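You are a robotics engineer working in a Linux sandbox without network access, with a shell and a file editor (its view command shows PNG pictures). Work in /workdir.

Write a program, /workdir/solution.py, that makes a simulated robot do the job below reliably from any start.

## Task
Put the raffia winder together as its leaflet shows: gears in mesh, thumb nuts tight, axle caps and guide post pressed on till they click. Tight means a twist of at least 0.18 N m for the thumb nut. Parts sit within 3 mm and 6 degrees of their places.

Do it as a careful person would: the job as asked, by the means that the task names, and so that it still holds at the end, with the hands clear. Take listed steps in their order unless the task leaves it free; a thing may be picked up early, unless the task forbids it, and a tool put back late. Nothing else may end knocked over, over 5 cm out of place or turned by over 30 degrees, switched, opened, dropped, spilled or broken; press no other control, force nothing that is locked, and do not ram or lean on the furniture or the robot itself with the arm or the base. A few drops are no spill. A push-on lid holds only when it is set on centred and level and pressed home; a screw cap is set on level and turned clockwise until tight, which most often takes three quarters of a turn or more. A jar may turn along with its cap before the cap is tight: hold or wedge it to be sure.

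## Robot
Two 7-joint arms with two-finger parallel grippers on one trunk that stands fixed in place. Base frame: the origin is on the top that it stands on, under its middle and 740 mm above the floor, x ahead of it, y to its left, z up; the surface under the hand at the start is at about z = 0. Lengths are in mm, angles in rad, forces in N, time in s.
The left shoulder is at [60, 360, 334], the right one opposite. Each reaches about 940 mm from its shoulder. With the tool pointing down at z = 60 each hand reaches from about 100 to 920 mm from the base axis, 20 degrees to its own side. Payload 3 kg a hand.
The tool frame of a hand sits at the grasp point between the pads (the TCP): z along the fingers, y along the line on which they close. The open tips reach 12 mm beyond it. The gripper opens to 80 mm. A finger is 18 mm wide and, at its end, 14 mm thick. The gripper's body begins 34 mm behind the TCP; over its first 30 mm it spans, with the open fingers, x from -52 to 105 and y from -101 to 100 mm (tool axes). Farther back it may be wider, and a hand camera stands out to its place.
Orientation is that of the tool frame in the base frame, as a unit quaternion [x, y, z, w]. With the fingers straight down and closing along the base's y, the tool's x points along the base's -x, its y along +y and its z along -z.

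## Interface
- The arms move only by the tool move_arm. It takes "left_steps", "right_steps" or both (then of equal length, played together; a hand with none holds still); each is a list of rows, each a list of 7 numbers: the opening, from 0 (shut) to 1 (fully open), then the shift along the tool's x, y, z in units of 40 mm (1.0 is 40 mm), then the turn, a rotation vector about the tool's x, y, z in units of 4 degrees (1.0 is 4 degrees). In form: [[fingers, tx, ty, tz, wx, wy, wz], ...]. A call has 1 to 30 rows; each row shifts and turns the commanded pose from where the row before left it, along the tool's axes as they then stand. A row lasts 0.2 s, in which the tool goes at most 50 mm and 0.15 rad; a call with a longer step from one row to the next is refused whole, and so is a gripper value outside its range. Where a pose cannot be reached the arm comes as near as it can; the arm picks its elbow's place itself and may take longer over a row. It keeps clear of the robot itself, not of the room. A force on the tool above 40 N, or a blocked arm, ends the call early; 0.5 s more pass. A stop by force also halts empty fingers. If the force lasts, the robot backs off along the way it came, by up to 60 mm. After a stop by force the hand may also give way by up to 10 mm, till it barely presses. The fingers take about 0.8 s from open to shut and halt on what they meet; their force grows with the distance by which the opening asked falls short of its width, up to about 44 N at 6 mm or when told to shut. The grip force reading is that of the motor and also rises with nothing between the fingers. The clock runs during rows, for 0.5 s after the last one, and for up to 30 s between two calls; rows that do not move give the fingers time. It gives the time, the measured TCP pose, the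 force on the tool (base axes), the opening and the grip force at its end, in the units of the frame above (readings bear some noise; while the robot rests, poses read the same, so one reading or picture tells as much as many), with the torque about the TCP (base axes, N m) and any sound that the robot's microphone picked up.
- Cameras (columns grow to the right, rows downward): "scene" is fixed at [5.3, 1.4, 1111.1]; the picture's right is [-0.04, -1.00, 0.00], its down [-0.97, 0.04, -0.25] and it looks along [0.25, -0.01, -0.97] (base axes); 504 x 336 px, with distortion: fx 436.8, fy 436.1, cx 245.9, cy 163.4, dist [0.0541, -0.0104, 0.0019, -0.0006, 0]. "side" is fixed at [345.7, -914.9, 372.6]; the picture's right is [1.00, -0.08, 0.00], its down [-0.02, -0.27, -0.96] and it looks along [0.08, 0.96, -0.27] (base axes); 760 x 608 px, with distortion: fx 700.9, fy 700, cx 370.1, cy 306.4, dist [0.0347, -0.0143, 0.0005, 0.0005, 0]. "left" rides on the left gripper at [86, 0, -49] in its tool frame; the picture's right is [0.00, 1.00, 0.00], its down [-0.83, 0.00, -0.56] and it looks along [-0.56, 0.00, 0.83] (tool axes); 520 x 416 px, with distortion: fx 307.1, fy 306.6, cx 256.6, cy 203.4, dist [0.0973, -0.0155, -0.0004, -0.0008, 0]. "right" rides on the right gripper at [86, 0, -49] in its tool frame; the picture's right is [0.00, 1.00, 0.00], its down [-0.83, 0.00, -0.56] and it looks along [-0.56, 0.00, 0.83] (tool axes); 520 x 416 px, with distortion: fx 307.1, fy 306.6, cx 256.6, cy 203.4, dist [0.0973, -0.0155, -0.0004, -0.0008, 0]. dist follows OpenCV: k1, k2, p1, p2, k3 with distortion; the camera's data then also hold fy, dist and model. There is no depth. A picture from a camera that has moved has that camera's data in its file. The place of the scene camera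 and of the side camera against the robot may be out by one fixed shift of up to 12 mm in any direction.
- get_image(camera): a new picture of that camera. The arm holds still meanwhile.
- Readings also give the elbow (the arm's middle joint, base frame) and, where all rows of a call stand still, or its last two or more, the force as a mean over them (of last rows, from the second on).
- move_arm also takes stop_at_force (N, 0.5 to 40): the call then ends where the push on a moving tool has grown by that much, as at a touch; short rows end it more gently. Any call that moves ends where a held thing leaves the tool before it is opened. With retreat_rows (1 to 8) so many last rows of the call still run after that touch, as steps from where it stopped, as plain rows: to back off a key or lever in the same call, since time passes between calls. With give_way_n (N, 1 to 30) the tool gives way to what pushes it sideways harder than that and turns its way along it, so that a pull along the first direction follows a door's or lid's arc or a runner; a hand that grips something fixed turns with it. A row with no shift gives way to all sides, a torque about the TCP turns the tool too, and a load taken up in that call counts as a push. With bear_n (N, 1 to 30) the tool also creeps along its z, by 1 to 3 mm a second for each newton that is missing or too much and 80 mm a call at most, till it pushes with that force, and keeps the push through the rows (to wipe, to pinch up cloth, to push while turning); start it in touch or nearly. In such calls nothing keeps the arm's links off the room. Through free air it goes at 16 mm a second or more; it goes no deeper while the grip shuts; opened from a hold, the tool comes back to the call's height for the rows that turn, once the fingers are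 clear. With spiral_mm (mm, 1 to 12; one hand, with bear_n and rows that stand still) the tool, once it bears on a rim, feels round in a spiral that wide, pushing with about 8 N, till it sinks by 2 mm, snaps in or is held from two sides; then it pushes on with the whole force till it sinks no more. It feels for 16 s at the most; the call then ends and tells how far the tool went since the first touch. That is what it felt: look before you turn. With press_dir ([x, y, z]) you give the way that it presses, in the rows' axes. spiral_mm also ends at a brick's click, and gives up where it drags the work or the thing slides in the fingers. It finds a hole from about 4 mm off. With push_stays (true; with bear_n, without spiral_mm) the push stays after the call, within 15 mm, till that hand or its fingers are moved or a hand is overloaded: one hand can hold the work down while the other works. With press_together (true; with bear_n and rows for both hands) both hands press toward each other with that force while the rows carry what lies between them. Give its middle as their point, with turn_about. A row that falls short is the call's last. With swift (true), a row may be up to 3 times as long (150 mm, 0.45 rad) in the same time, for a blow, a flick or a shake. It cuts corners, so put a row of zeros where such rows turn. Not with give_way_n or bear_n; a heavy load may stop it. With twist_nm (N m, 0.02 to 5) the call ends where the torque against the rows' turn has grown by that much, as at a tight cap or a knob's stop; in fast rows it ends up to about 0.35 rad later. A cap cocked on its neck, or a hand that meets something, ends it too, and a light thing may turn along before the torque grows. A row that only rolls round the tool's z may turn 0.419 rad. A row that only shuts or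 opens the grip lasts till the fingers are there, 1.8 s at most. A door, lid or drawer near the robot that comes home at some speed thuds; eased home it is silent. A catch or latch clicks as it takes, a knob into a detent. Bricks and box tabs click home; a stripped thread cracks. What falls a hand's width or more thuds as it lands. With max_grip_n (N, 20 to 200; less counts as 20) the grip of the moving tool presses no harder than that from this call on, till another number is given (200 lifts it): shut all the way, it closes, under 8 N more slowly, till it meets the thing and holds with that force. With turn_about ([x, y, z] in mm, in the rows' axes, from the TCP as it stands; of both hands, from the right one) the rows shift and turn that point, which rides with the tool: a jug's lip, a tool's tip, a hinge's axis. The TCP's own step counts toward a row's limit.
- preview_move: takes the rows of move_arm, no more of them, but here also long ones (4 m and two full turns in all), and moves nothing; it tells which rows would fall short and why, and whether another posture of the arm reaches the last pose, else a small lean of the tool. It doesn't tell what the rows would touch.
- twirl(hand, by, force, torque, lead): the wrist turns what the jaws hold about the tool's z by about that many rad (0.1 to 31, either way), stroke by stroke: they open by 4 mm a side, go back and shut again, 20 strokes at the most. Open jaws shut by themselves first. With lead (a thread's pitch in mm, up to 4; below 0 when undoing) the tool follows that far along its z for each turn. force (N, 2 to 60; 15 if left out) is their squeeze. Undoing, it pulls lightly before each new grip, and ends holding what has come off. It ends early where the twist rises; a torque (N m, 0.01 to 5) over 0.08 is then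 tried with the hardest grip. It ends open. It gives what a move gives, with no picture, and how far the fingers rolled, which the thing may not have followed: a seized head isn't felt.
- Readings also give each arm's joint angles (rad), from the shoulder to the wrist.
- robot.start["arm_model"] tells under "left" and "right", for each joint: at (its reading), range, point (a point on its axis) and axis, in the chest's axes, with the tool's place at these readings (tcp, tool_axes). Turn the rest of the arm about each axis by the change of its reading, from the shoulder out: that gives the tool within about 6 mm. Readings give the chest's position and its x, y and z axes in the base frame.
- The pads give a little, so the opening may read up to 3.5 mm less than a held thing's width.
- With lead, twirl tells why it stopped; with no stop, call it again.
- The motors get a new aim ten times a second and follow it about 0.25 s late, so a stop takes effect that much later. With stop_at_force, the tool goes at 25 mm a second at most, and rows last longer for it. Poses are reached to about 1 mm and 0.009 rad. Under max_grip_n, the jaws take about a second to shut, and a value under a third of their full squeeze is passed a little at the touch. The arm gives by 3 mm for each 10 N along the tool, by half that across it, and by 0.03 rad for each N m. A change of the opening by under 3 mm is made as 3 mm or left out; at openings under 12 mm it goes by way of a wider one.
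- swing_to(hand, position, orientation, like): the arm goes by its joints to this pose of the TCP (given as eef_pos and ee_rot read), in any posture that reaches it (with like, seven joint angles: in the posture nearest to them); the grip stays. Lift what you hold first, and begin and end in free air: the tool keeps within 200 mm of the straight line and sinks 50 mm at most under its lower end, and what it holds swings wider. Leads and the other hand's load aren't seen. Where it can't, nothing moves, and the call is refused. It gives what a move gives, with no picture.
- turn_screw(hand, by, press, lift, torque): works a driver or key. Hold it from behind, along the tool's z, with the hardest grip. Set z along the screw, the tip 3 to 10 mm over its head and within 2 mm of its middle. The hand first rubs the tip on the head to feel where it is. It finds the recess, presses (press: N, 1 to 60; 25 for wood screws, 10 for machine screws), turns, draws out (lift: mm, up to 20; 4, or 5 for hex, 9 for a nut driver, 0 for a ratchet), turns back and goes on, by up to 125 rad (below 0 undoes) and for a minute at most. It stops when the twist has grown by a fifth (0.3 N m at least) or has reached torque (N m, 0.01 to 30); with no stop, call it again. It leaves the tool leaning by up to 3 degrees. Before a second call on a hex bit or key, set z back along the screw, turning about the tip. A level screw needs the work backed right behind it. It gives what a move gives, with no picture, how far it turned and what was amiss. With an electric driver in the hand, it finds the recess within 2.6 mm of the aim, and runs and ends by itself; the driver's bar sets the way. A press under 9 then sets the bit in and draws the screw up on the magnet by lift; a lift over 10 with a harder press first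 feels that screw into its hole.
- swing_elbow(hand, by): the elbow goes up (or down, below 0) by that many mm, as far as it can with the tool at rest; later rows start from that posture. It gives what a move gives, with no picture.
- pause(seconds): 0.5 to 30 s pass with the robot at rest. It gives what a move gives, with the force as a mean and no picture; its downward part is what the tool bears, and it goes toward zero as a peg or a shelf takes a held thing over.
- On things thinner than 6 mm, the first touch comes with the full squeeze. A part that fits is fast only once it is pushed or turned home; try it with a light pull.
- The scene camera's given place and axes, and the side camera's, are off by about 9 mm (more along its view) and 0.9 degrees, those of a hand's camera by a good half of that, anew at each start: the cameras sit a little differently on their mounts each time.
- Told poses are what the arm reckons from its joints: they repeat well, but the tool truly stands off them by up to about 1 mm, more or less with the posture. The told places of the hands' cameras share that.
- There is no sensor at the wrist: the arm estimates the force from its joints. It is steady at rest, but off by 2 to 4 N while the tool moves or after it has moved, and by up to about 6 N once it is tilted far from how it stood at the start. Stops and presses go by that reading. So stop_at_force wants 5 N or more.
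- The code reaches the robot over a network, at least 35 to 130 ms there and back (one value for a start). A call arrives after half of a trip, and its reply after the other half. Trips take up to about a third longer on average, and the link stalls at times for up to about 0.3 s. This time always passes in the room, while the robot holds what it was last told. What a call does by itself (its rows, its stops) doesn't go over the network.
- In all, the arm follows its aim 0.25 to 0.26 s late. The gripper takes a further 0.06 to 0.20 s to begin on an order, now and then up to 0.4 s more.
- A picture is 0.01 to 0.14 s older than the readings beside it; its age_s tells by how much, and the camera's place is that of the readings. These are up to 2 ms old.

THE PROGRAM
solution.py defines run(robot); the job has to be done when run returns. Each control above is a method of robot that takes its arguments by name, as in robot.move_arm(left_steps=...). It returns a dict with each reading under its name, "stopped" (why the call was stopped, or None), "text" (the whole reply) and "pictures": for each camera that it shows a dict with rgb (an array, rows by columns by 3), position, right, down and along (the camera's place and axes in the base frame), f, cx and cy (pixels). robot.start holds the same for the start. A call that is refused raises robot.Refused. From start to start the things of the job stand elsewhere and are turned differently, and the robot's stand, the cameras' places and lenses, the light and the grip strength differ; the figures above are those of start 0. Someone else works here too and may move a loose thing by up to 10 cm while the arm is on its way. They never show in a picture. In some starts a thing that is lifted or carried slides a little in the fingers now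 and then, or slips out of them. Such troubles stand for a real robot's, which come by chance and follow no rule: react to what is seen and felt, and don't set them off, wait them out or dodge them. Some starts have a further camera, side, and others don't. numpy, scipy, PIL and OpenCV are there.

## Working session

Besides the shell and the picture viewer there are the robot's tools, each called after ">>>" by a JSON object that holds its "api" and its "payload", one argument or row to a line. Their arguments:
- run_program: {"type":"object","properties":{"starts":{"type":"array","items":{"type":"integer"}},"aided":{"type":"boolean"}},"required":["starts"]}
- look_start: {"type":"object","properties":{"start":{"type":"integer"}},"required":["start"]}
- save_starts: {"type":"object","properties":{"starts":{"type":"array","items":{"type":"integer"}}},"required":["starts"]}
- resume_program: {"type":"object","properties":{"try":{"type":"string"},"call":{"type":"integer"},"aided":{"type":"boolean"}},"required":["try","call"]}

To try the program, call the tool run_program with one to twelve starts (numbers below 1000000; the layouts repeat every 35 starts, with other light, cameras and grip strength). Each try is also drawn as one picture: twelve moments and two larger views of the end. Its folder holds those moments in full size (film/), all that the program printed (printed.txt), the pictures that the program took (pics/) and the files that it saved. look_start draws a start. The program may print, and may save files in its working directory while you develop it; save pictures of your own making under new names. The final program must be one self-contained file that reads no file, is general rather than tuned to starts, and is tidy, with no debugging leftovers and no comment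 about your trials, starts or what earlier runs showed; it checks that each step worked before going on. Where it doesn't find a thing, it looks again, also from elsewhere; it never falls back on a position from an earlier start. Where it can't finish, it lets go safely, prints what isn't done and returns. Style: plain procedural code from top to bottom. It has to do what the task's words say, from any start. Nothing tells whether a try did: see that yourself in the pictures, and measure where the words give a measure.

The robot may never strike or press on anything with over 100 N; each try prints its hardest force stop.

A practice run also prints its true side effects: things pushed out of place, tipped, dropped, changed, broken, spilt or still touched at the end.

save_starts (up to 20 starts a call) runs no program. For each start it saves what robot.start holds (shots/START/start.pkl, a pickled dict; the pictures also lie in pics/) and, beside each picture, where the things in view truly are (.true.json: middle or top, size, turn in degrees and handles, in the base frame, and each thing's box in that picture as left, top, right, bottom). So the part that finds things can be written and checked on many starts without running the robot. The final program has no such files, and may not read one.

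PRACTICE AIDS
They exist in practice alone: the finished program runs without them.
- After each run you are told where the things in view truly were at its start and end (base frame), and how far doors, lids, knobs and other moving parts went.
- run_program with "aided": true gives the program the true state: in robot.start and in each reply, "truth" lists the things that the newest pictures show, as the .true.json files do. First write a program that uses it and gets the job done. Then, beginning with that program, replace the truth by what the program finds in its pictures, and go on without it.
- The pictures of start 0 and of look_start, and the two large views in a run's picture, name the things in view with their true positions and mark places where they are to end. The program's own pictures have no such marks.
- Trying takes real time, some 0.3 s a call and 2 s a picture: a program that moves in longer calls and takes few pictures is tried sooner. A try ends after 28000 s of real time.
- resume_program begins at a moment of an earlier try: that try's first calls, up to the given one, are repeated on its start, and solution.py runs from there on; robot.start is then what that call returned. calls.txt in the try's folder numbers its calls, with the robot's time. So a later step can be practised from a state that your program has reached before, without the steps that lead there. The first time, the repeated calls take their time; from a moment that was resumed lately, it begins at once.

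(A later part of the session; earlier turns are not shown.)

```bash
cd /workdir; cat src/a_head* src/d_motion*
```

```text
"""Puts the raffia winder together in the order of its leaflet.

The base is found in the scene picture, and each hand camera is calibrated on it. The hand cameras
then find the loose parts by their outlines and colours. Every part is looked at again before it is
gripped, in the fingers before it is fitted, and in its place afterwards.

Lengths are in mm and angles in degrees. A pose is a pair of a position and a rotation matrix. The
kit's frame lies on the table under the middle of the base, x toward the leaflet, y along the base.
"""
import contextlib
import functools
import itertools

import cv2
import numpy as np
from scipy.spatial.distance import cdist
from scipy.spatial.transform import Rotation

# ---------------------------------------------------------------------------------------- the kit

WOODEN_PIN, POST_HOLE, NEAR_STUD, TALL_AXLE, SHORT_AXLE, MEDIUM_AXLE, FAR_STUD = 148, 98, 52, -2, -41, -95, -158
PINS = {WOODEN_PIN: (5.4, 78), NEAR_STUD: (2.9, 63), TALL_AXLE: (4, 138), SHORT_AXLE: (4, 45),
        MEDIUM_AXLE: (4, 83), FAR_STUD: (2.9, 63)}  # place along the base: radius, top
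GUARD_REST, POST_STAND, WALL = (115, 0, 12), (100, 190, 0), (390, 0, 0)
TABLE = 400, 590  # half depth and half width of the kit's part of the table
GUARD_CLEAR = 97  # the guard's x at which the hand has room between the base and a leaflet that stands close
HOMES = {'guard': GUARD_REST, 'post': POST_STAND}
ROUND_THE_BASE = [(170, 340, 0), (-150, 370, 0), (-130, 130, 0), (-130, -130, 0), (-150, -370, 0), (170, -340, 0)]

# rounds: (x, y, bottom, top, radius); blocks: (bottom, top, half length, half width);
# rings: (x, y, z, radius), edges that hide nothing; sideways: rings that show only when the part lies;
# sockets: (z, half side), the mouths of a square hole;
# teeth: their number; period: the smallest turn after which the thing looks the same;
# hold: (width, height of the fingertips) for the grip; lies: the tilts at which it may rest after a fall.
SHAPES = {
    'base': dict(blocks=[(0, 18, 42, 185)], rounds=[(0, y, 18, top - 3, r) for y, (r, top) in PINS.items()],
                 rings=[(0, POST_HOLE, 18, 5)] + [(x, y, 18.3, 3.5) for x in (-32, 32) for y in (-176, 176)]),
    'wall': dict(blocks=[(0, 700, 1, 1000)]),
    'border': dict(blocks=[(0, 40, TABLE[0], 20)]),
    'stand': dict(blocks=[(0, 16, 20, 20)]),
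    'rest': dict(blocks=[(0, 12, 26, 5)]),
    'tie': dict(blocks=[(0, 4, 5, 75)]),
    'mast': dict(rounds=[(0, 0, 0, 85, 50)] + [(-0.2 * z, 0, 104 + z, 144 + z, 20) for z in range(0, 480, 40)],
                 blocks=[(84, 104, 76, 28)]),
    'pedestal': dict(rounds=[(0, 0, 0, 140, 72), (0, 0, 140, 640, 62), (-50, 0, 0, 90, 90)]),
    'guard': dict(blocks=[(0, 5, 22, 120)], period=360, hold=(44, 1),
                  rings=[(0, 105, 5, 3.2), (0, 51, 5, 11.5), (0, -42, 5, 11.5), (0, -105, 5, 3.2)]),
    'post': dict(rounds=[(0, 0, 18, 72, 7.9), (0, 0, 73, 76.3, 10.7), (0, 0, 90.5, 93.5, 11), (0, 0, 3, 18, 4.3)],
                 hold=(22, 76), lies=(87.2,)),
    'large gear': dict(teeth=20, rounds=[(0, 0, 9.4, 24.4, 10.3)], blocks=[(24.4, 37.8, 7.05, 7.05)],
                       rings=[(0, 0, 39.7, 4.1), (0, 0, 0, 4.2)], period=90, hold=(20.6, 14), lies=(90, 131, 180)),
    'middle gear': dict(teeth=16, rounds=[(0, 0, 9.4, 16.8, 10.4)], rings=[(0, 0, 16.8, 4.2), (0, 0, 0, 4.2)],
                        period=22.5, hold=(20.6, 10.9), lies=(90, 180)),
    'small gear': dict(teeth=10, rounds=[(0, 0, 9.4, 24.4, 10.3)], blocks=[(24.4, 37.8, 7.05, 7.05)],
                       rings=[(0, 0, 39.7, 4.1), (0, 0, 0, 4.2)], period=180, hold=(20.6, 14), lies=(109,)),
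    'wheel': dict(rounds=[(0, 0, 0, 9.8, 35.9), (27.1, 0, 9.8, 38, 6.7)], sockets=[(0, 7.23), (9.8, 7.23)],
                  period=360, hold=(72, 2), lies=(90, -151)),
    'flange': dict(rounds=[(0, 0, 0, 4, 27.9), (0, 0, 4, 15.9, 10.8)], rings=[(0, 0, z, 4.35) for z in (0, 15.9)],
                   hold=(21.6, 6), lies=(90, 180)),
    'spool': dict(rounds=[(0, 0, 3.5, 46.3, 25.5)], rings=[(0, 0, 49.2, 22), (0, 0, 49.8, 7), (0, 0, 0, 7)],
                  sideways=[(0, 0, 0.6, 22)], hold=(51, 30), lies=(90,)),
    'reel': dict(rounds=[(0, 0, 0, 4.6, 28), (0, 0, 4.6, 50.2, 14)], rings=[(0, 0, 52.5, 12.2), (0, 0, 52.5, 4.3)],
                 hold=(28, 44), lies=(107, 180)),
    'core': dict(rounds=[(0, 0, 0, 47.5, 17.75)], rings=[(0, 0, z, 14.4) for z in (0, 47.5)], hold=(36, 38),
                 lies=(90,)),
    'pillar': dict(rounds=[(0, 0, 0, 27.9, 8.9)], rings=[(0, 0, z, 3.35) for z in (0, 27.9)], hold=(18, 12),
                   lies=(90,)),
    'cap': dict(rounds=[(0, 0, 0, 15.7, 9.1)], rings=[(0, 0, 0, 4)], sideways=[(0, 0, 12, 9.1), (0, 0, 19, 4.5)],
                hold=(18.2, 2.5), lies=(90, 150, 180)),
    'bush': dict(rounds=[(0, 0, 0, 9.3, 9.3)], rings=[(0, 0, z, 4.25) for z in (0, 9.3)], hold=(18.6, 1.7),
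                 lies=(90,)),
    'nut': dict(rounds=[(0, 0, 4, 13.6, 12.6), (0, 0, 0, 4, 6.8)], rings=[(0, 0, z, 3.1) for z in (0, 13.6)],
                hold=(25.5, 2), lies=(90, 180)),
}
LOOSE = {'large gear': 1, 'middle gear': 1, 'small gear': 1, 'wheel': 1, 'flange': 1, 'spool': 1, 'reel': 1,
         'core': 1, 'pillar': 2, 'cap': 2, 'bush': 3, 'nut': 2}
# Hue and least saturation against the table's colour; the grey parts have limits of lightness instead.
HUES = {'large gear': (-2, 0.3), 'cap': (-2, 0.3), 'flange': (-45, 0.3), 'post': (-50, 0.3), 'core': (-63, 0.08),
        'bush': (-78, 0.3), 'middle gear': (-85, 0.3), 'spool': (-119, 0.3), 'wheel': (-145, 0.3),
        'small gear': (122, 0.3)}
GREYS = {'pillar': (-3, -0.2), 'nut': (-0.7, 3), 'reel': (-0.6, 3)}
SOFT, PRESSED, EITHER_WAY_UP = ('core', 'spool'), ('cap', 'post'), ('bush', 'pillar', 'core', 'spool')
# The greatest lean from which a part that is let go falls back on its foot.
STEADY = {'large gear': 70, 'middle gear': 75, 'small gear': 45, 'wheel': 70, 'flange': 77, 'spool': 36, 'reel': 50,
          'core': 32, 'pillar': 28, 'cap': 40, 'bush': 55, 'nut': 60, 'guard': 10, 'post': 0}
DISCS, HUBS = ('large gear', 'middle gear', 'wheel', 'flange'), ('large gear', 'small gear', 'reel')
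SLABS = ('base', 'guard', 'stand', 'rest', 'tie')
FLAT_TOPS = {'base': 18, 'guard': 5, 'large gear': 9.4, 'wheel': 9.8}
POST_HEAD = 83
POST_HOLDS = (POST_HEAD, 11), (57, 7.9), (29, 7.9)  # where the fallen post can be held, and its radius there
# Points (along, aside) on and round the post's shaft, and on and round its head, with their colour and sign.
POST_MARKS = [(0, 1, [(5, 2), (13, 2), *itertools.product((22, 34, 46, 58, 68), (2, 6))]),
              (0, -1, [(5, 7), (13, 7), *itertools.product((22, 34, 46, 58, 68), [10])]),
              (1, 1, [(75, 2), (75, 8), (83, 3), (88, 3), (91, 2), (91, 8)]),
              (1, -1, [(69, 5), (75, 14), (83, 11), (91, 14), (99, 3), (99, 8)])]
TIGHT = 0.24  # N m, the twist that a thumb nut is given
DOUBTFUL, SURE = 0.4, 0.5  # scores of a sighting
CELL = 1.25  # of a map of the table
LEAFLET_SLOPE = np.array([0.48, 0, 0.877])

# -------------------------------------------------------------------------------------- the robot

HANDS = ('left', 'right')
SIDE = {'left': 1, 'right': -1}
SHOULDER = {hand: np.array([60, 360.0 * SIDE[hand], 334]) for hand in HANDS}
CAMERA_PLACE, CAMERA_LOOK = np.array([86, 0, -49.0]), np.array([-0.56, 0, 0.83])
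SPANS = 215, 705  # least and greatest distance of the wrist from the shoulder
WRIST_MIDDLE, WRIST_RANGE = -45, 150  # the left tool's yaw from its bearing; the right one is mirrored
UP = np.array([0, 0, 1.0])
TIPS = 12.3
PALM_ROOM = 28  # how far a pin may stand up between the fingers, from the TCP
ALL_TILTS = (-28, -15, 0, 12, 25, 35, 45, 53)
END_TILTS = (0, -20, -28, 25, 45, 55, 62, 70, 78)  # for leaving a fallen part
ONLY_SLID = 12  # a part that lies farther off the fingers' middle is not lifted
GOOD_PLAN, POOR_PLAN = 6, 20  # costs

# Boxes in the tool frame, (x from, x to, y from, y to, front end in z); all reach back to the wrist.
# The fingers' y counts from the pad's face.
FINGER_BOXES = np.array([[-9, 9, 0, 15, TIPS], [-10, 10, 8, 17, -3], [-10, 10, 8, 20, -6], [-11, 11, 8, 25, -11],
                         [-11, 11, 8, 30, -18]])
# The ends of the edges that a finger shows to the hand's camera.
FINGER_EDGES = [((8.3, 1.5, 10), (8.5, 13.3, 10.1)), ((8.8, 9.3, 9), (8.9, 9.3, -4.5)),
                ((8.8, 14.3, 7.5), (8.8, 14.3, -4.5)), ((7.5, 7.9, -5.9), (-7.5, 7.9, -5.9)),
                ((-8.7, 1, -5.4), (-8.7, 7.5, -5.5)), ((-8.7, 0, 0.5), (-8.7, 0, -4.5))]
BODY_BOXES = np.array([[-21, 21, -94, 94, -34], [-21, 21, -102, 102, -44], [-53, -21, -17, 17, -45],
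                       [21, 40, -6, 6, -83], [40, 56, -6, 6, -77], [56, 72, -6, 6, -70], [72, 108, -15, 15, -44],
                       [-26, 26, -102, 102, -90], [-45, 45, -45, 45, -100], [-70, 70, -70, 70, -125]], float)

state = {}


class Trouble(Exception):
    """A step cannot be finished."""


class Slip(Trouble):
    """A part has left the fingers."""


# --------------------------------------------------------------------------------------- geometry

def unit(v):
    return v / np.maximum(np.linalg.norm(v, axis=-1, keepdims=True), 1e-9)


def wrap(angle, period=360):
    return (angle + period / 2) % period - period / 2


def turn(x=0, y=0, z=0):
    """The rotation matrix of a rotation vector."""
    return cv2.Rodrigues(np.radians([x, y, z]).astype(float))[0]


def turn_vector(rotation):
    return np.degrees(Rotation.from_matrix(rotation).as_rotvec())


def yaw_of(rotation):
    return np.degrees(np.arctan2(rotation[1, 0] - rotation[0, 1], rotation[0, 0] + rotation[1, 1]))


def heading_of(way):
    return np.degrees(np.arctan2(way[1], way[0]))


def placed(pose, points):
    return np.asarray(points, float) @ pose[1].T + pose[0]


def local(pose, points):
    return (np.asarray(points, float) - pose[0]) @ pose[1]


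def compose(outer, inner):
    return placed(outer, inner[0]), outer[1] @ inner[1]


def inverse(pose):
    return -pose[0] @ pose[1], pose[1].T


def upright(position, yaw=0):
    return np.array(position, float), turn(z=yaw)


def shifted(pose, shift):
    return pose[0] + shift, pose[1]


def mesh(*axes):
    """All combinations of the values along the axes, one to a row."""
    return np.stack(np.meshgrid(*axes, indexing='ij'), -1).reshape(-1, len(axes)).astype(float)


def ring(x, y, z, radius, count=28):
    """Points on a level circle, and the directions of the circle there."""
    angles = (np.arange(count) + 0.5) * 2 * np.pi / count
    out = np.stack([np.cos(angles), np.sin(angles), 0 * angles], 1)
    return [x, y, z] + radius * out, np.cross(UP, out)


def line(start, end, count):
    start, end = np.array(start, float), np.array(end, float)
    share = (np.arange(count)[:, None] + 0.5) / count
    return start + share * (end - start), np.tile(unit(end - start), (count, 1))


def rectangle(z, half_x, half_y):
    corners = [(half_x, half_y, z), (-half_x, half_y, z), (-half_x, -half_y, z), (half_x, -half_y, z)]
    counts = [int(4 + half / 5) for half in (half_x, half_y, half_x, half_y)]
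    return [line(corners[i], corners[(i + 1) % 4], counts[i]) for i in range(4)]


def join(pieces):
    return np.vstack([piece[0] for piece in pieces]), np.vstack([piece[1] for piece in pieces])


def tooth_outline(teeth, z):
    pitch = 1.5 * teeth
    flank = [(pitch - 3.6, 2.3), (pitch, 2.2), (pitch + 2.7, 0.96)]
    tooth = [(r, -half / r) for r, half in flank] + [(r, half / r) for r, half in flank[::-1]]
    corners = np.array([[r * np.cos(a + k * 2 * np.pi / teeth), r * np.sin(a + k * 2 * np.pi / teeth), z]
                        for k in range(teeth) for r, a in tooth])
    following = np.roll(corners, -1, 0)
    return (corners + following) / 2, unit(following - corners)


def solids(kind, teeth_by=2.7):
    """The cylinders of a thing; a gear's disc reaches that far beyond its pitch circle."""
    shape = SHAPES[kind]
    disc = [(0, 0, 0, 9.4, 1.5 * shape['teeth'] + teeth_by)] if 'teeth' in shape else []
    return disc + shape.get('rounds', [])


@functools.cache
def radius_of(kind):
    return max([np.hypot(x, y) + r for x, y, _, _, r in solids(kind)]
               + [np.hypot(*block[2:]) for block in SHAPES[kind].get('blocks', [])])


@functools.cache
def height_of(kind):
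    shape = SHAPES[kind]
    return max([solid[3] for solid in solids(kind)] + [block[1] for block in shape.get('blocks', [])]
               + [mark[2] for mark in shape.get('rings', []) + shape.get('sideways', [])])


def middle_of(kind, pose):
    return placed(pose, [0, 0, height_of(kind) / 2])


def heart_of(kind):
    """The middle of what a part shows most of, in its own frame."""
    return UP * (6 if kind in DISCS else height_of(kind) / 2)


def half_length(kind, pose):
    """The way from a part's middle to its end."""
    return pose[1][:, 1] * SHAPES[kind]['blocks'][0][3] if kind == 'guard' else pose[1][:, 2] * height_of(kind) / 2


def bottom_of(kind, pose):
    """The height of a part's lowest point."""
    shape, up = SHAPES[kind], pose[1][2]
    circles = [(x, y, z, r) for x, y, *span, r in solids(kind) for z in span] + shape.get('rings', [])
    ends = [up @ [x, y, z] - r * np.hypot(*up[:2]) for x, y, z, r in circles + shape.get('sideways', [])]
    ends += [up[2] * z - np.abs(up[:2]) @ block[2:] for block in shape.get('blocks', []) for z in block[:2]]
    return pose[0][2] + min(0, *ends)


def lean_of(kind, pose):
    """By how much a part would have to be turned to stand the right way up."""
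    rise = abs(pose[1][2, 2]) if kind in EITHER_WAY_UP else pose[1][2, 2]
    return np.degrees(np.arccos(np.clip(rise, -1, 1)))


def resting(kind, place, axes):
    """The pose of a part that is turned so and lies on a level surface, its middle over the place."""
    pose = place - axes[:, 2] * height_of(kind) / 2, axes
    return shifted(pose, UP * (place[2] - bottom_of(kind, pose)))


def at_rest(kind, pose):
    """The pose in which a part comes to rest once it is let go just over the table."""
    lean, place = lean_of(kind, pose), middle_of(kind, pose) * [1, 1, 0]
    if lean < STEADY[kind]:
        return upright(place, yaw_of(pose[1]))
    tilt = min(np.abs(SHAPES[kind]['lies']), key=lambda tilt: abs(tilt - lean))
    return resting(kind, place, turn(z=heading_of(pose[1][:, 2])) @ turn(y=tilt))


def beside(kind, pose, points):
    """How far the points lie beside a thing, seen from above."""
    if kind in SLABS:
        beyond = np.abs(local(pose, points)[..., :2]) - SHAPES[kind]['blocks'][0][2:]
        return np.linalg.norm(np.maximum(beyond, 0), axis=-1)
    reach = np.hypot(radius_of(kind), np.hypot(*pose[1][2, :2]) * height_of(kind) / 2)
    return np.maximum(np.linalg.norm((points - middle_of(kind, pose))[..., :2], axis=-1) - reach, 0)


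def behind_box(points, eye, low, high):
    """Which points a box hides from the eye."""
    ray = eye - points
    ray[np.abs(ray) < 1e-9] = 1e-9
    a, b = (low - points) / ray, (high - points) / ray
< truncated lines 307-359 >
...wn]))
    points, directions = join(pieces)
    end_on = np.abs((directions * unit(eye - points))[:, :2].sum(1)) > 0.85
    shown = ~behind_shape(kind, points, eye) & ~end_on
    return points[shown], directions[shown]



# ------------------------------------------------------------------------------- room for the arm

def other_hand(hand):
    return HANDS[1 - HANDS.index(hand)]


def tool_axes(yaw, tilt=0, roll=0):
    """The fingers point down; a positive tilt lifts the camera, and a roll lifts one finger."""
    return turn(z=yaw) @ turn(x=roll) @ turn(y=tilt) * [-1, 1, -1]


def to_polar(hand, tool):
    """Bearing and distance from the shoulder, height, and the tool's yaw from that bearing, tilt and roll."""
    out = tool[0] - SHOULDER[hand]
    bearing = heading_of(out)
    yaw, roll, tilt = Rotation.from_matrix(tool[1] * [-1, 1, -1]).as_euler('ZXY', degrees=True)
    middle = WRIST_MIDDLE * SIDE[hand]
    return np.array([bearing, np.hypot(*out[:2]), tool[0][2], wrap(yaw - bearing - middle) + middle, tilt, roll])


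def from_polar(hand, polar):
    bearing, distance, height, yaw, tilt, roll = polar
    return SHOULDER[hand] * [1, 1, 0] + turn(z=bearing) @ [distance, 0, height], tool_axes(bearing + yaw, tilt, roll)


def forearm(hand, tool):
    """Points from the wrist to the raised elbow, and the wrist's distance from the shoulder."""
    flange = placed(tool, [0, 0, -207])
    wrist = flange + 88 * tool[1] @ unit(local((flange, tool[1]), SHOULDER[hand]) * [1, 1, 0])
    span, along = np.linalg.norm(wrist - SHOULDER[hand]), unit(wrist - SHOULDER[hand])
    foot = (327 ** 2 - 393 ** 2 + span ** 2) / (2 * span)
    elbow = SHOULDER[hand] + foot * along + np.sqrt(max(327 ** 2 - foot ** 2, 0)) * unit(UP - along * along[2])
    return np.vstack([flange, wrist + np.outer([0, 0.2, 0.4, 0.7, 1], elbow - wrist)]), span


def exertion(hand, tool):
    """How much a pose takes of the arm's reach outward and inward, and of the forearm's turn; 1 is all."""
    points, span = forearm(hand, tool)
    arm = turn(z=heading_of(points[1] - SHOULDER[hand]))
    (out, _, up), (ahead, aside, down) = (points[1] - points[-1]) @ arm, tool[1][:, 2] @ arm
    bend = np.arctan2(-down, ahead) - np.arctan2(-up, out) - 0.1
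    return np.array([span / SPANS[1], SPANS[0] / span, np.arctan2(abs(aside), np.sin(min(bend, 1.5))) / 1.15])


def strain(hand, tool):
    """How awkward a pose is for the arm; infinite where it is out of reach."""
    yaw = to_polar(hand, tool)[3]
    hand_line = placed(tool, [[0, 0, 0], [0, 0, -207]])
    crowding = 235 / np.linalg.norm((hand_line - SHOULDER[other_hand(hand)])[:, :2], axis=1).min()
    hunch = 224 / np.linalg.norm((placed(tool, [0, 0, -125]) - SHOULDER[hand])[:2])
    limits = np.array([abs(yaw - WRIST_MIDDLE * SIDE[hand]) / WRIST_RANGE, crowding, hunch, *exertion(hand, tool)])
    return (yaw / 250) ** 2 + limits ** [8, 8, 40, 8, 16, 2] @ [1, 1, 4, 2, 3, 2] if limits.max() < 1 else np.inf


@functools.cache
def surface(kind):
    """Points spread over a thing, in its own frame."""
    if kind == 'wall':
        return mesh([0], range(-1000, 1001, 40), range(20, 701, 40))
    if kind == 'leaflet':
        front = np.outer(np.linspace(0, 306, 30), LEAFLET_SLOPE)
        profile = np.vstack([front, line(front[-1], [215, 0, 0], 10)[0]])
        return (profile[:, None] + mesh([0], np.linspace(-209, 209, 31), [2])).reshape(-1, 3)
    points = []
    for x, y, bottom, top, radius in solids(kind):
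        step = max(8, radius / 2.5)
        points += [ring(x, y, z, radius, int(8 + radius / 2))[0] for z in np.arange(top, bottom, -1.5 * step)]
        points += [ring(x, y, top, r, int(4 + r / 2))[0] for r in np.arange(radius - step, 0, -step)]
    points += [ring(*mark, 8)[0] for mark in SHAPES[kind].get('rings', [])]
    points += [[[0, y, top]] for y, (_, top) in PINS.items() if kind == 'base']
    for _, top, half_x, half_y in SHAPES[kind].get('blocks', []):
        points.append(mesh(*[np.linspace(-half, half, int(2 + half / 5)) for half in (half_x, half_y)], [top]))
    return np.vstack(points)


def cloud_of(things):
    """The points of all the things, and the number of the thing that each belongs to."""
    clouds = [placed(thing['pose'], surface(thing['kind'])) for thing in things]
    return np.vstack(clouds), np.repeat(np.arange(len(clouds)), [len(cloud) for cloud in clouds])


def box_gaps(points, boxes):
    """How far each point lies from the nearest of the boxes."""
    x, y, z = points.T[..., None]
    beyond = np.array([np.maximum(boxes[:, 0] - x, x - boxes[:, 1]), np.maximum(boxes[:, 2] - y, y - boxes[:, 3]),
                       np.maximum(z - boxes[:, 4], -200 - z)])
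    return np.sqrt((np.maximum(beyond, 0) ** 2).sum(0).min(1))


def hand_boxes(opening):
    """The room that the hand takes up at an opening, or while it goes from one opening to another."""
    fingers = FINGER_BOXES + np.array([0, 0, np.min(opening), np.max(opening), 0]) / 2
    return np.vstack([BODY_BOXES, fingers, fingers[:, [0, 1, 3, 2, 4]] * [1, 1, -1, -1, 1]])


def lowest_corner(tool, boxes):
    return placed(tool, np.stack([boxes[:, [i, j, 4]] for i in (0, 1) for j in (2, 3)]))[..., 2].min()


def gaps(hand, tool, opening, cloud, below=1, load=None):
    """How far the arm and its load stay from each thing, and last from the table.

    Whatever lies more than `below` under the fingertips and the load doesn't count.
    """
    (points, owners), boxes = cloud, hand_boxes(opening)
    carried = load and compose(tool, load['grip'])
    bottom = bottom_of(load['kind'], carried) if load else np.inf
    lowest = min(lowest_corner(tool, boxes), bottom)
    near = (points[:, 2] > lowest - below) & (np.abs(points - placed(tool, [0, 0, -90])).max(1) < 190)
    found = box_gaps(local(tool, points[near]), boxes)
    if load:
        under = np.maximum(bottom - points[near, 2], 0)
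        found = np.minimum(found, np.hypot(beside(load['kind'], carried, points[near]), under))
    result = np.full(owners[-1] + 2, 99.0)
    np.minimum.at(result, owners[near], found)
    high = (points[:, 2] > 110) & (np.abs(points[:, :2] - SHOULDER[hand][:2]).max(1) > 80)
    np.minimum.at(result, owners[high], cdist(points[high], forearm(hand, tool)[0]).min(1) - 68)
    result[-1] = lowest_corner(tool, BODY_BOXES)
    return result


def pose_cost(hand, tool, opening, cloud):
    """How awkward and how cramped a pose is; infinite where it won't do."""
    cost = strain(hand, tool)
    if cost == np.inf:
        return cost
    room = gaps(hand, tool, opening, cloud)
    return cost + (30 / room ** 2).sum() if room.min() > 0.5 else np.inf


def leg_between(hand, first, last):
    """Closely spaced poses on an arc round the shoulder."""
    bearing, outward, rise, yaw, tilt, roll = last - first
    length = np.linalg.norm([np.radians(bearing) * max(first[1], last[1]), outward, rise])
    count = int(np.ceil(max(length / 23, np.linalg.norm([bearing + yaw, tilt, roll]) / 4) - 0.02))
    return [from_polar(hand, first + (last - first) * (i + 1) / count) for i in range(count)]


def route(hand, start, goal, lean, height, near):
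    """The legs of a way up to a height, across, perhaps nearer to the shoulder, and down.

    The way up and down leans with the tool and toward the shoulder by the two shares of lean.
    On the nearest way across, which passes the mast, the tool hangs straight.
    """
    ends = []
    for end in (start, goal):
        way = (1 - lean[0]) * UP - lean[0] * end[1][:, 2] + lean[1] * unit((SHOULDER[hand] - end[0]) * [1, 1, 0])
        ends.append(to_polar(hand, shifted(end, way * (height - end[0][2]) / way[2])))
    detour = [np.array([end[0], near, height, *end[3:] * (near > 300)]) for end in ends if near]
    corners = [to_polar(hand, start), ends[0], *detour, ends[1], to_polar(hand, goal)]
    return [leg_between(hand, a, b) for a, b in zip(corners, corners[1:])]


def routes(hand, start, goal, opening, cloud, load):
    """Clear ways from one pose to another: the lowest one for each lean, with ever less room round them."""
    hanging = start[0][2] - bottom_of(load['kind'], compose(start, load['grip'])) if load else 0
    floor = 65 + max(TIPS + 5, hanging)
    heights = sorted({max(height, floor, start[0][2], goal[0][2]) for height in (0, 130, 170, 210, 260, 320, 400)})
    for margin, lean in itertools.product((15, 4, 2), ((0, 0), (0.7, 0), (0, 0.5), (0, -0.5))):
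        for height, near in itertools.product(heights, (None, 430, 340, 260)):
            legs = route(hand, start, goal, lean, height, near)
            checks = [(pose, margin if 0 < i < len(legs) - 1 else 2) for i, leg in enumerate(legs) for pose in leg]
            if all((exertion(hand, pose) < [1.01, 1.03, 1.1]).all() for pose, _ in checks) and all(
                    gaps(hand, pose, opening, cloud, room, load).min() > room for pose, room in checks):
                yield [pose for leg in legs for pose in leg[::-2][::-1] + leg[-1:]] + [goal]
                break


# ----------------------------------------------------------------------------------------- moving

def call(control, **arguments):
    """Calls one of the robot's controls and keeps the readings."""
    reply = getattr(state['robot'], control)(**arguments)
    state['reading'] = {**state['reading'], **reply}
    state['clicked'] |= any(sound in str(reply.get('heard')) for sound in ('snap', 'click'))
    return reply


def tool_pose(hand):
    reading = state['reading']
    return np.array(reading[hand + '_eef_pos'], float), Rotation.from_quat(reading[hand + '_ee_rot']).as_matrix()


def grip_width(hand):
    return state['reading'][hand + '_grip_width']


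def all_things(*without):
    return [thing for thing in state['fixed'] + state['fitted'] + state['loose']
            if not any(thing is other for other in without)]


def rows_along(hand, poses, step):
    """The rows that lead from the tool's pose through the poses, at most `step` long each."""
    rows, start = [], tool_pose(hand)
    for end in poses:
        shift, spin = end[0] - start[0], turn_vector(start[1].T @ end[1])
        count = int(max(np.linalg.norm(shift), np.linalg.norm(spin) / 0.175) / step) + 1
        for i in range(count):
            axes = start[1] @ turn(*spin * i / count)
            rows.append([state['opening'][hand] / 80, *(shift @ axes / count / 40), *(spin / count / 4)])
        start = end
    return np.array(rows).tolist()


def move(hand, poses, step=48, rest=0, **options):
    """Moves the tool through the poses and rests for some rows; gives the last reply."""
    rows = rows_along(hand, poses, step) + [[state['opening'][hand] / 80, 0, 0, 0, 0, 0, 0]] * rest
    for first in range(0, len(rows), 30):
        reply = call('move_arm', **{hand + '_steps': rows[first:first + 30]}, **options)
        if reply['stopped']:
            break
    load = state['load'][hand]
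    if load and (grip_width(hand) < load['width'] / 2 or 'left the tool' in str(reply['stopped'])):
        state['load'][hand] = None
        note_fall(load['kind'], tool_pose(hand)[0])
        print(f'The {load["kind"]} has slipped from the fingers.')
        raise Slip(f'the {load["kind"]} has fallen')
    return reply


def note_fall(kind, place):
    """Notes that a part lies near a place in an unknown attitude, and is to be looked for next."""
    state['last seen'][kind] = place * [1, 1, 0]
    state['fallen'].add(kind)
    state['to find'].add(kind)


def set_opening(hand, opening, **options):
    state['opening'][hand] = opening
    move(hand, [], rest=1, **options)


def travel(hand, goal, opening=None):
    """Takes the tool to a pose in free air by a clear way, or after a touch by a higher one; tells if it got there."""
    openings = grip_width(hand), grip_width(hand) if opening is None else opening
    ways = routes(hand, tool_pose(hand), goal, openings, cloud_of(all_things()), state['load'][hand])
    for poses in itertools.islice(ways, 6):
        outline_rows = rows_along(hand, poses[::-1 - len(poses) // 26][::-1], 1000)
        if 'every row is in reach' in call('preview_move', **{hand + '_steps': outline_rows})['text']:
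            state['opening'][hand] = state['opening'][hand] if opening is None else opening
            state['parked'][hand] = False
            if move(hand, poses, rest=1)['stopped']:
                state['touches'] += 1
                if state['touches'] > 2:
                    raise Trouble(f'the {hand} arm keeps being stopped on its way')
                move(hand, [shifted(tool_pose(hand), 60 * UP)], step=5, stop_at_force=15)
                return travel(hand, goal, opening)
            if np.linalg.norm(forearm(hand, goal)[0][-1] - state['reading'][hand + '_elbow']) > 90:
                call('swing_elbow', hand=hand, by=300)
            return np.linalg.norm(tool_pose(hand)[0] - goal[0]) < 5
    return False


def settle(hand, goal):
    """Takes out what is left between the tool's pose and the goal."""
    for _ in range(2):
        position, axes = tool_pose(hand)
        if np.linalg.norm((goal[0] - position)[:2]) > 0.8 or np.linalg.norm(turn_vector(axes.T @ goal[1])) > 0.4:
            move(hand, [goal], step=15, rest=1)


def park(hand, busy=None):
    """Takes an arm well clear of the work and of the place where the other one is to be busy."""
    def clear(tool):
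        return busy is None or np.linalg.norm((tool[0] - busy)[:2]) > 270

    if state['parked'][hand] and clear(tool_pose(hand)):
        return
    goals = [from_polar(hand, [SIDE[hand] * bearing, distance, height, 0, 0, 0])
             for bearing in (55, 35, 15, -5, -25, -135) for distance, height in ((400, 330), (340, 420), (270, 330))]
    for goal in sorted(goals, key=clear, reverse=True):
        if gaps(hand, goal, 80, cloud_of(all_things())).min() > 45 and travel(hand, goal):
            state['parked'][hand] = True
            return
    raise Trouble(f'the {hand} arm finds no way out')


def look(hand):
    """A new view from a hand's camera."""
    view = make_view(call('get_image', camera=hand)['pictures'][hand], opening=grip_width(hand))
    view.update(hand=hand, tool=compose(view['told'], inverse(state['mount'][hand])))
    return corrected(view, state['fix'][hand])


def viewpoint(target, distance, yaw, tilt=0):
    """The tool pose from which the hand's camera has the target in the middle of its picture."""
    axes = tool_axes(yaw, tilt)
    return target - axes @ (CAMERA_PLACE + distance * CAMERA_LOOK), axes


def look_from(hand, poses):
    """A view from the first of the poses that the hand gets to, or None."""
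    cloud = cloud_of(all_things())
    for pose in poses:
        if strain(hand, pose) < np.inf and gaps(hand, pose, 80, cloud, 15).min() > 15:
            park(other_hand(hand), pose[0])
            if travel(hand, pose):
                if state['opening'][hand] < 80:
                    set_opening(hand, 80)
                return look(hand)
    return None
```

```bash
cd /workdir; sed -n 300,364p src/a_head*; cat src/e_map*
```

```text
def behind_box(points, eye, low, high):
    """Which points a box hides from the eye."""
    ray = eye - points
    ray[np.abs(ray) < 1e-9] = 1e-9
    a, b = (low - points) / ray, (high - points) / ray
    return np.maximum(np.minimum(a, b).max(1), 0) < np.minimum(np.maximum(a, b).min(1), 1)


def behind_shape(kind, points, eye, grow=-0.3):
    """Which points a thing hides from the eye, all in the thing's own frame."""
    hidden = np.zeros(len(points), bool)
    ray = eye - points
    rise = np.where(np.abs(ray[:, 2]) < 1e-9, 1e-9, ray[:, 2])
    for x, y, bottom, top, radius in solids(kind, 2.7 if grow > 0 else -3.6):
        a, b = (bottom - grow - points[:, 2]) / rise, (top - 0.3 - points[:, 2]) / rise
        enter, leave = np.maximum(np.minimum(a, b), 0), np.minimum(np.maximum(a, b), 1)
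        out = points[:, :2] - [x, y]
        nearest = np.clip(-(out * ray[:, :2]).sum(1) / ((ray[:, :2] ** 2).sum(1) + 1e-9), enter, leave)
        hidden |= (enter < leave) & (np.hypot(*(out + nearest[:, None] * ray[:, :2]).T) < radius + grow)
    for bottom, top, half_x, half_y in SHAPES[kind].get('blocks', []):
        hidden |= behind_box(points, eye, np.array([-half_x, -half_y, bottom]) - grow,
                             np.array([half_x + grow, half_y + grow, top - 0.3]))
    return hidden


def stripes(kind, eye):
    """Points on the round sides that face the eye. The shading there runs along the axis."""
    _, _, bottom, top, radius = solids(kind)[0]
    angles = np.arctan2(eye[1], eye[0]) + np.linspace(-0.9, 0.9, 9)
    feet = radius * np.stack([np.cos(angles), np.sin(angles), 0 * angles], 1)
    return join([line(foot + (bottom + 1.5) * UP, foot + (top - 1.5) * UP, 3) for foot in feet])


def outline(kind, eye, lying=False):
    """Points and directions of the edges that a thing shows to the eye, in its own frame."""
    if kind == 'leaflet':
        rows = [line(s * LEAFLET_SLOPE + [0, -200, 3], s * LEAFLET_SLOPE + [0, 200, 3], 30) for s in (0, 98, 186, 303)]
        columns = [line([0, y, 3], 270 * LEAFLET_SLOPE + [0, y, 3], 20) for y in (-207.5, -40, 119, 207.5)]
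        return join(rows + columns)
    shape = SHAPES[kind]
    pieces = [ring(*mark, 16) for mark in shape.get('rings', []) + shape.get('sideways', []) * lying]
    for x, y, bottom, top, radius in shape.get('rounds', []):
        if kind != 'base':
            pieces += [ring(x, y, bottom, radius), ring(x, y, top, radius)]
        toward = eye[:2] - [x, y]
        spread = np.arccos(min(radius / max(np.linalg.norm(toward), 1e-9), 1))
        for angle in np.arctan2(toward[1], toward[0]) + np.array([-spread, spread]):
            foot = [x + radius * np.cos(angle), y + radius * np.sin(angle)]
            pieces.append(line([*foot, bottom], [*foot, top], int(min(1 + (top - bottom) / 3, 10))))
    for bottom, top, half_x, half_y in shape.get('blocks', []):
        pieces += rectangle(top, half_x, half_y)
    for z, half in shape.get('sockets', []):
        pieces += rectangle(z, half, half)
    if 'teeth' in shape:
        for z, facing in ((9.4, eye[2] > 9.4), (0, eye[2] < 0)):
            points, directions = tooth_outline(shape['teeth'], z)
            shown = facing | ((np.cross(directions, UP) * unit((eye - points) * [1, 1, 0])).sum(1) > 0.6)
            pieces.append((points[shown], directions[shown]))
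    points, directions = join(pieces)
    end_on = np.abs((directions * unit(eye - points))[:, :2].sum(1)) > 0.85
    shown = ~behind_shape(kind, points, eye) & ~end_on
    return points[shown], directions[shown]



# ------------------------------------------------------------------------ keeping track of things

def loose(kind):
    """The loose parts of a kind that are known, the surest first and no more than there can be."""
    fitted = sum(part['kind'] == kind for part in state['fitted'])
    parts = sorted((part for part in state['loose'] if part['kind'] == kind), key=lambda part: -part['score'])
    return parts[:LOOSE.get(kind, 1) - fitted]


def missing(kind):
    held = [load for load in state['load'].values() if load]
    return LOOSE.get(kind, 1) - len(loose(kind)) - sum(part['kind'] == kind for part in state['fitted'] + held)


def forget(part):
    for name in ('loose', 'fitted'):
        state[name] = [other for other in state[name] if other is not part]
    state['last seen'][part['kind']] = part['pose'][0] * [1, 1, 0]


def dismiss(part):
    """Takes a doubtful part that cannot be gripped for something else; tells whether it was doubtful."""
    doubtful = part['kind'] in LOOSE and part['score'] < SURE + 0.1
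    if doubtful:
        forget(part)
        state['fixed'].append(part)
    return doubtful


def on_free_table(place, margin=0):
    """Whether a place lies so far inside the kit's part of the table, and clear of the base, guard and holders."""
    slabs = [thing for thing in all_things() if thing['kind'] in SLABS]
    return (np.abs(local(state['kit']['right'], place)[:2]) + margin < TABLE).all() and all(
        beside(thing['kind'], thing['pose'], place) > 2 for thing in slabs)


def can_lie(kind, pose):
    return bottom_of(kind, pose) > 3 or on_free_table(middle_of(kind, pose))


def take_in(view):
    """Brings the list of loose parts up to date with a view."""
    eye = view['camera'][0]
    for part in [part for part in state['loose'] if part['kind'] in LOOSE]:
        others = all_things(part)
        if edges_in(view, part['kind'], part['pose'], others)[2] > 0.8:
            pose, score = examine(view, part['kind'], part['pose'], others)
            nearer = np.linalg.norm(eye - pose[0]) < max(230, np.linalg.norm(part['eye'] - pose[0]))
            still_there = part['score'] > SURE and np.linalg.norm(pose[0] - part['pose'][0]) < 2
            if nearer and score * (still_there or can_lie(part['kind'], pose)) < DOUBTFUL - 0.15 * still_there:
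                forget(part)
            elif nearer or score > part['score']:
                part.update(pose=pose, score=max(score, part['score'] * still_there), eye=eye)
    parts = [part for part in state['loose'] if part['kind'] in LOOSE]
    for thing in sightings(view, [kind for kind in LOOSE if loose(kind) or missing(kind)], all_things(*parts)):
        if can_lie(thing['kind'], thing['pose']) and not any(
                part['kind'] == thing['kind'] and explained(thing, part) for part in parts):
            parts.append(thing)
    state['loose'] = [part for part in state['loose'] if part['kind'] not in LOOSE] + without_rivals(parts)
    state['loose'] = [part for part in state['loose']
                      if part['score'] > SURE + 0.1 or any(part is other for other in loose(part['kind']))]


def view_of(target, distance, side=0, tilts=(28, 42, 12, 55)):
    """A view of a place on the table, by whichever hand gets there, if possible turned to a side by that angle."""
    for hand in sorted(HANDS, key=lambda hand: np.linalg.norm(target - SHOULDER[hand])):
        bearing = to_polar(hand, upright(target))[0]
        yaws = sorted((0, -40, 40, -80, 80), key=lambda yaw: abs(yaw - side))
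        view = look_from(hand, [viewpoint(target, distance, bearing + yaw, tilt) for yaw in yaws for tilt in tilts])
        if view:
            return view
    return None


def search_long(kind):
    """Looks from three sides at once for the guard or the post, round where it was last seen."""
    best, find = (None, DOUBTFUL), find_post if kind == 'post' else find_guard
    for place in state['last seen'][kind] + mesh([0, -130], [0, -150, 150], [0]) @ state['kit']['right'][1].T:
        views = [view_of(place, 300)] + [view_of(place, 260, side, (0, 12, 28)) for side in (-80, 80)]
        views = [view for view in views if view]
        if len(views) > 1:
            best = max(best, find(views, place, all_things()), key=lambda found: found[1])
        if best[1] > SURE - 0.05:
            break
    if best[0]:
        state['loose'].append(dict(kind=kind, pose=best[0], score=1))


def search_for(kinds):
    """Looks closely at doubtful parts, round where missing ones were last seen, and then all over the table."""
    def doubtful():
        return [part for kind in kinds for part in loose(kind) if part['score'] < SURE]

    if kinds[0] in HOMES:
        search_long(kinds[0])
        return
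    last = [state['last seen'][kind] for kind in kinds if kind in state['last seen']]
    grid = np.vstack([mesh([-260, -30], [-420, -210, 0, 210, 420], [0]), mesh([190], [-400, 400], [0])])
    grid = sorted(placed(state['kit']['right'], grid), key=lambda at: np.linalg.norm(at - last[0]) if last else at[1])
    looks = [(place, 240, side) for place in last for side in (0, -70, 70)]
    looks += [(place, distance, side) for distance, side in ((300, 0), (240, 70), (240, -70)) for place in grid]
    while True:
        part = next((part for part in doubtful() if part.get('looks', 0) < 2), None)
        if part:
            view = view_of(part['pose'][0], 190, 70 * part.get('looks', 0))
            part['looks'] = part.get('looks', 0) + 1
        elif looks and (doubtful() or any(missing(kind) for kind in kinds)):
            view = view_of(*looks.pop(0))
        else:
            return
        if view:
            take_in(view)


def set_kit(kit, leaflet):
    state['kit'] = dict.fromkeys(HANDS, kit)
    state['fixed'] = fixtures(kit, leaflet)
    state['loose'] = [dict(kind=kind, pose=compose(kit, upright(place)), score=1) for kind, place in HOMES.items()]


def survey():
    """Finds the base and the leaflet, calibrates the hand cameras and lists the loose parts."""
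    kit, _ = find_base([make_view(state['robot'].start['pictures']['scene'])], [380, 0], 400, range(-88, 90, 4))
    set_kit(kit, compose(kit, upright([150, 0, 0])))
    for hand in HANDS:
        if local(kit, tool_pose(hand)[0])[0] > WALL[0] - 110:
            move(hand, [shifted(tool_pose(hand), -80 * kit[1][:, 0])])
    views = [view for view in (view_of(place, 390) for place in placed(kit, ROUND_THE_BASE)) if view]
    kit, match = find_base(views, kit[0], 60, yaw_of(kit[1]) + np.arange(-6, 7))
    if match < 0.4:
        raise Trouble('the base is not to be seen')
    set_kit(kit, find_leaflet(views, kit))
    kits = {}
    for hand in HANDS[::-1]:
        state['fix'][hand], kits[hand], close = calibrate_hand(hand, kit)
        views += close
    views = [corrected(view, state['fix'][view['hand']]) for view in views]
    set_kit(kits['right'], find_leaflet(views, kits['right']))
    state['kit'] = kits
    for view in views:
        take_in(view)
    search_for(list(LOOSE))


def calibrate_hand(hand, kit):
    """Looks at the base from several sides; gives the camera's fix, the kit's pose and the views."""
    views = []
    for yaw, along in ((-90, 0), (-45, -40), (0, -110), (0, 110), (45, 40), (90, 0)):
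        poses = [viewpoint(placed(kit, [0, y, 30]), distance, yaw_of(kit[1]) + yaw, tilt)
                 for y in (along, along + 70 * SIDE[hand], along - 70 * SIDE[hand])
                 for distance, tilt in ((235, 0), (260, 12))]
        views.append(look_from(hand, poses))
    views = [view for view in views if view]
    fix, kit, match = calibrate(views, kit) if len(views) >= 3 else (None, None, 0)
    if match < 0.4:
        raise Trouble(f'the {hand} camera does not make out the base')
    return fix, kit, views
```

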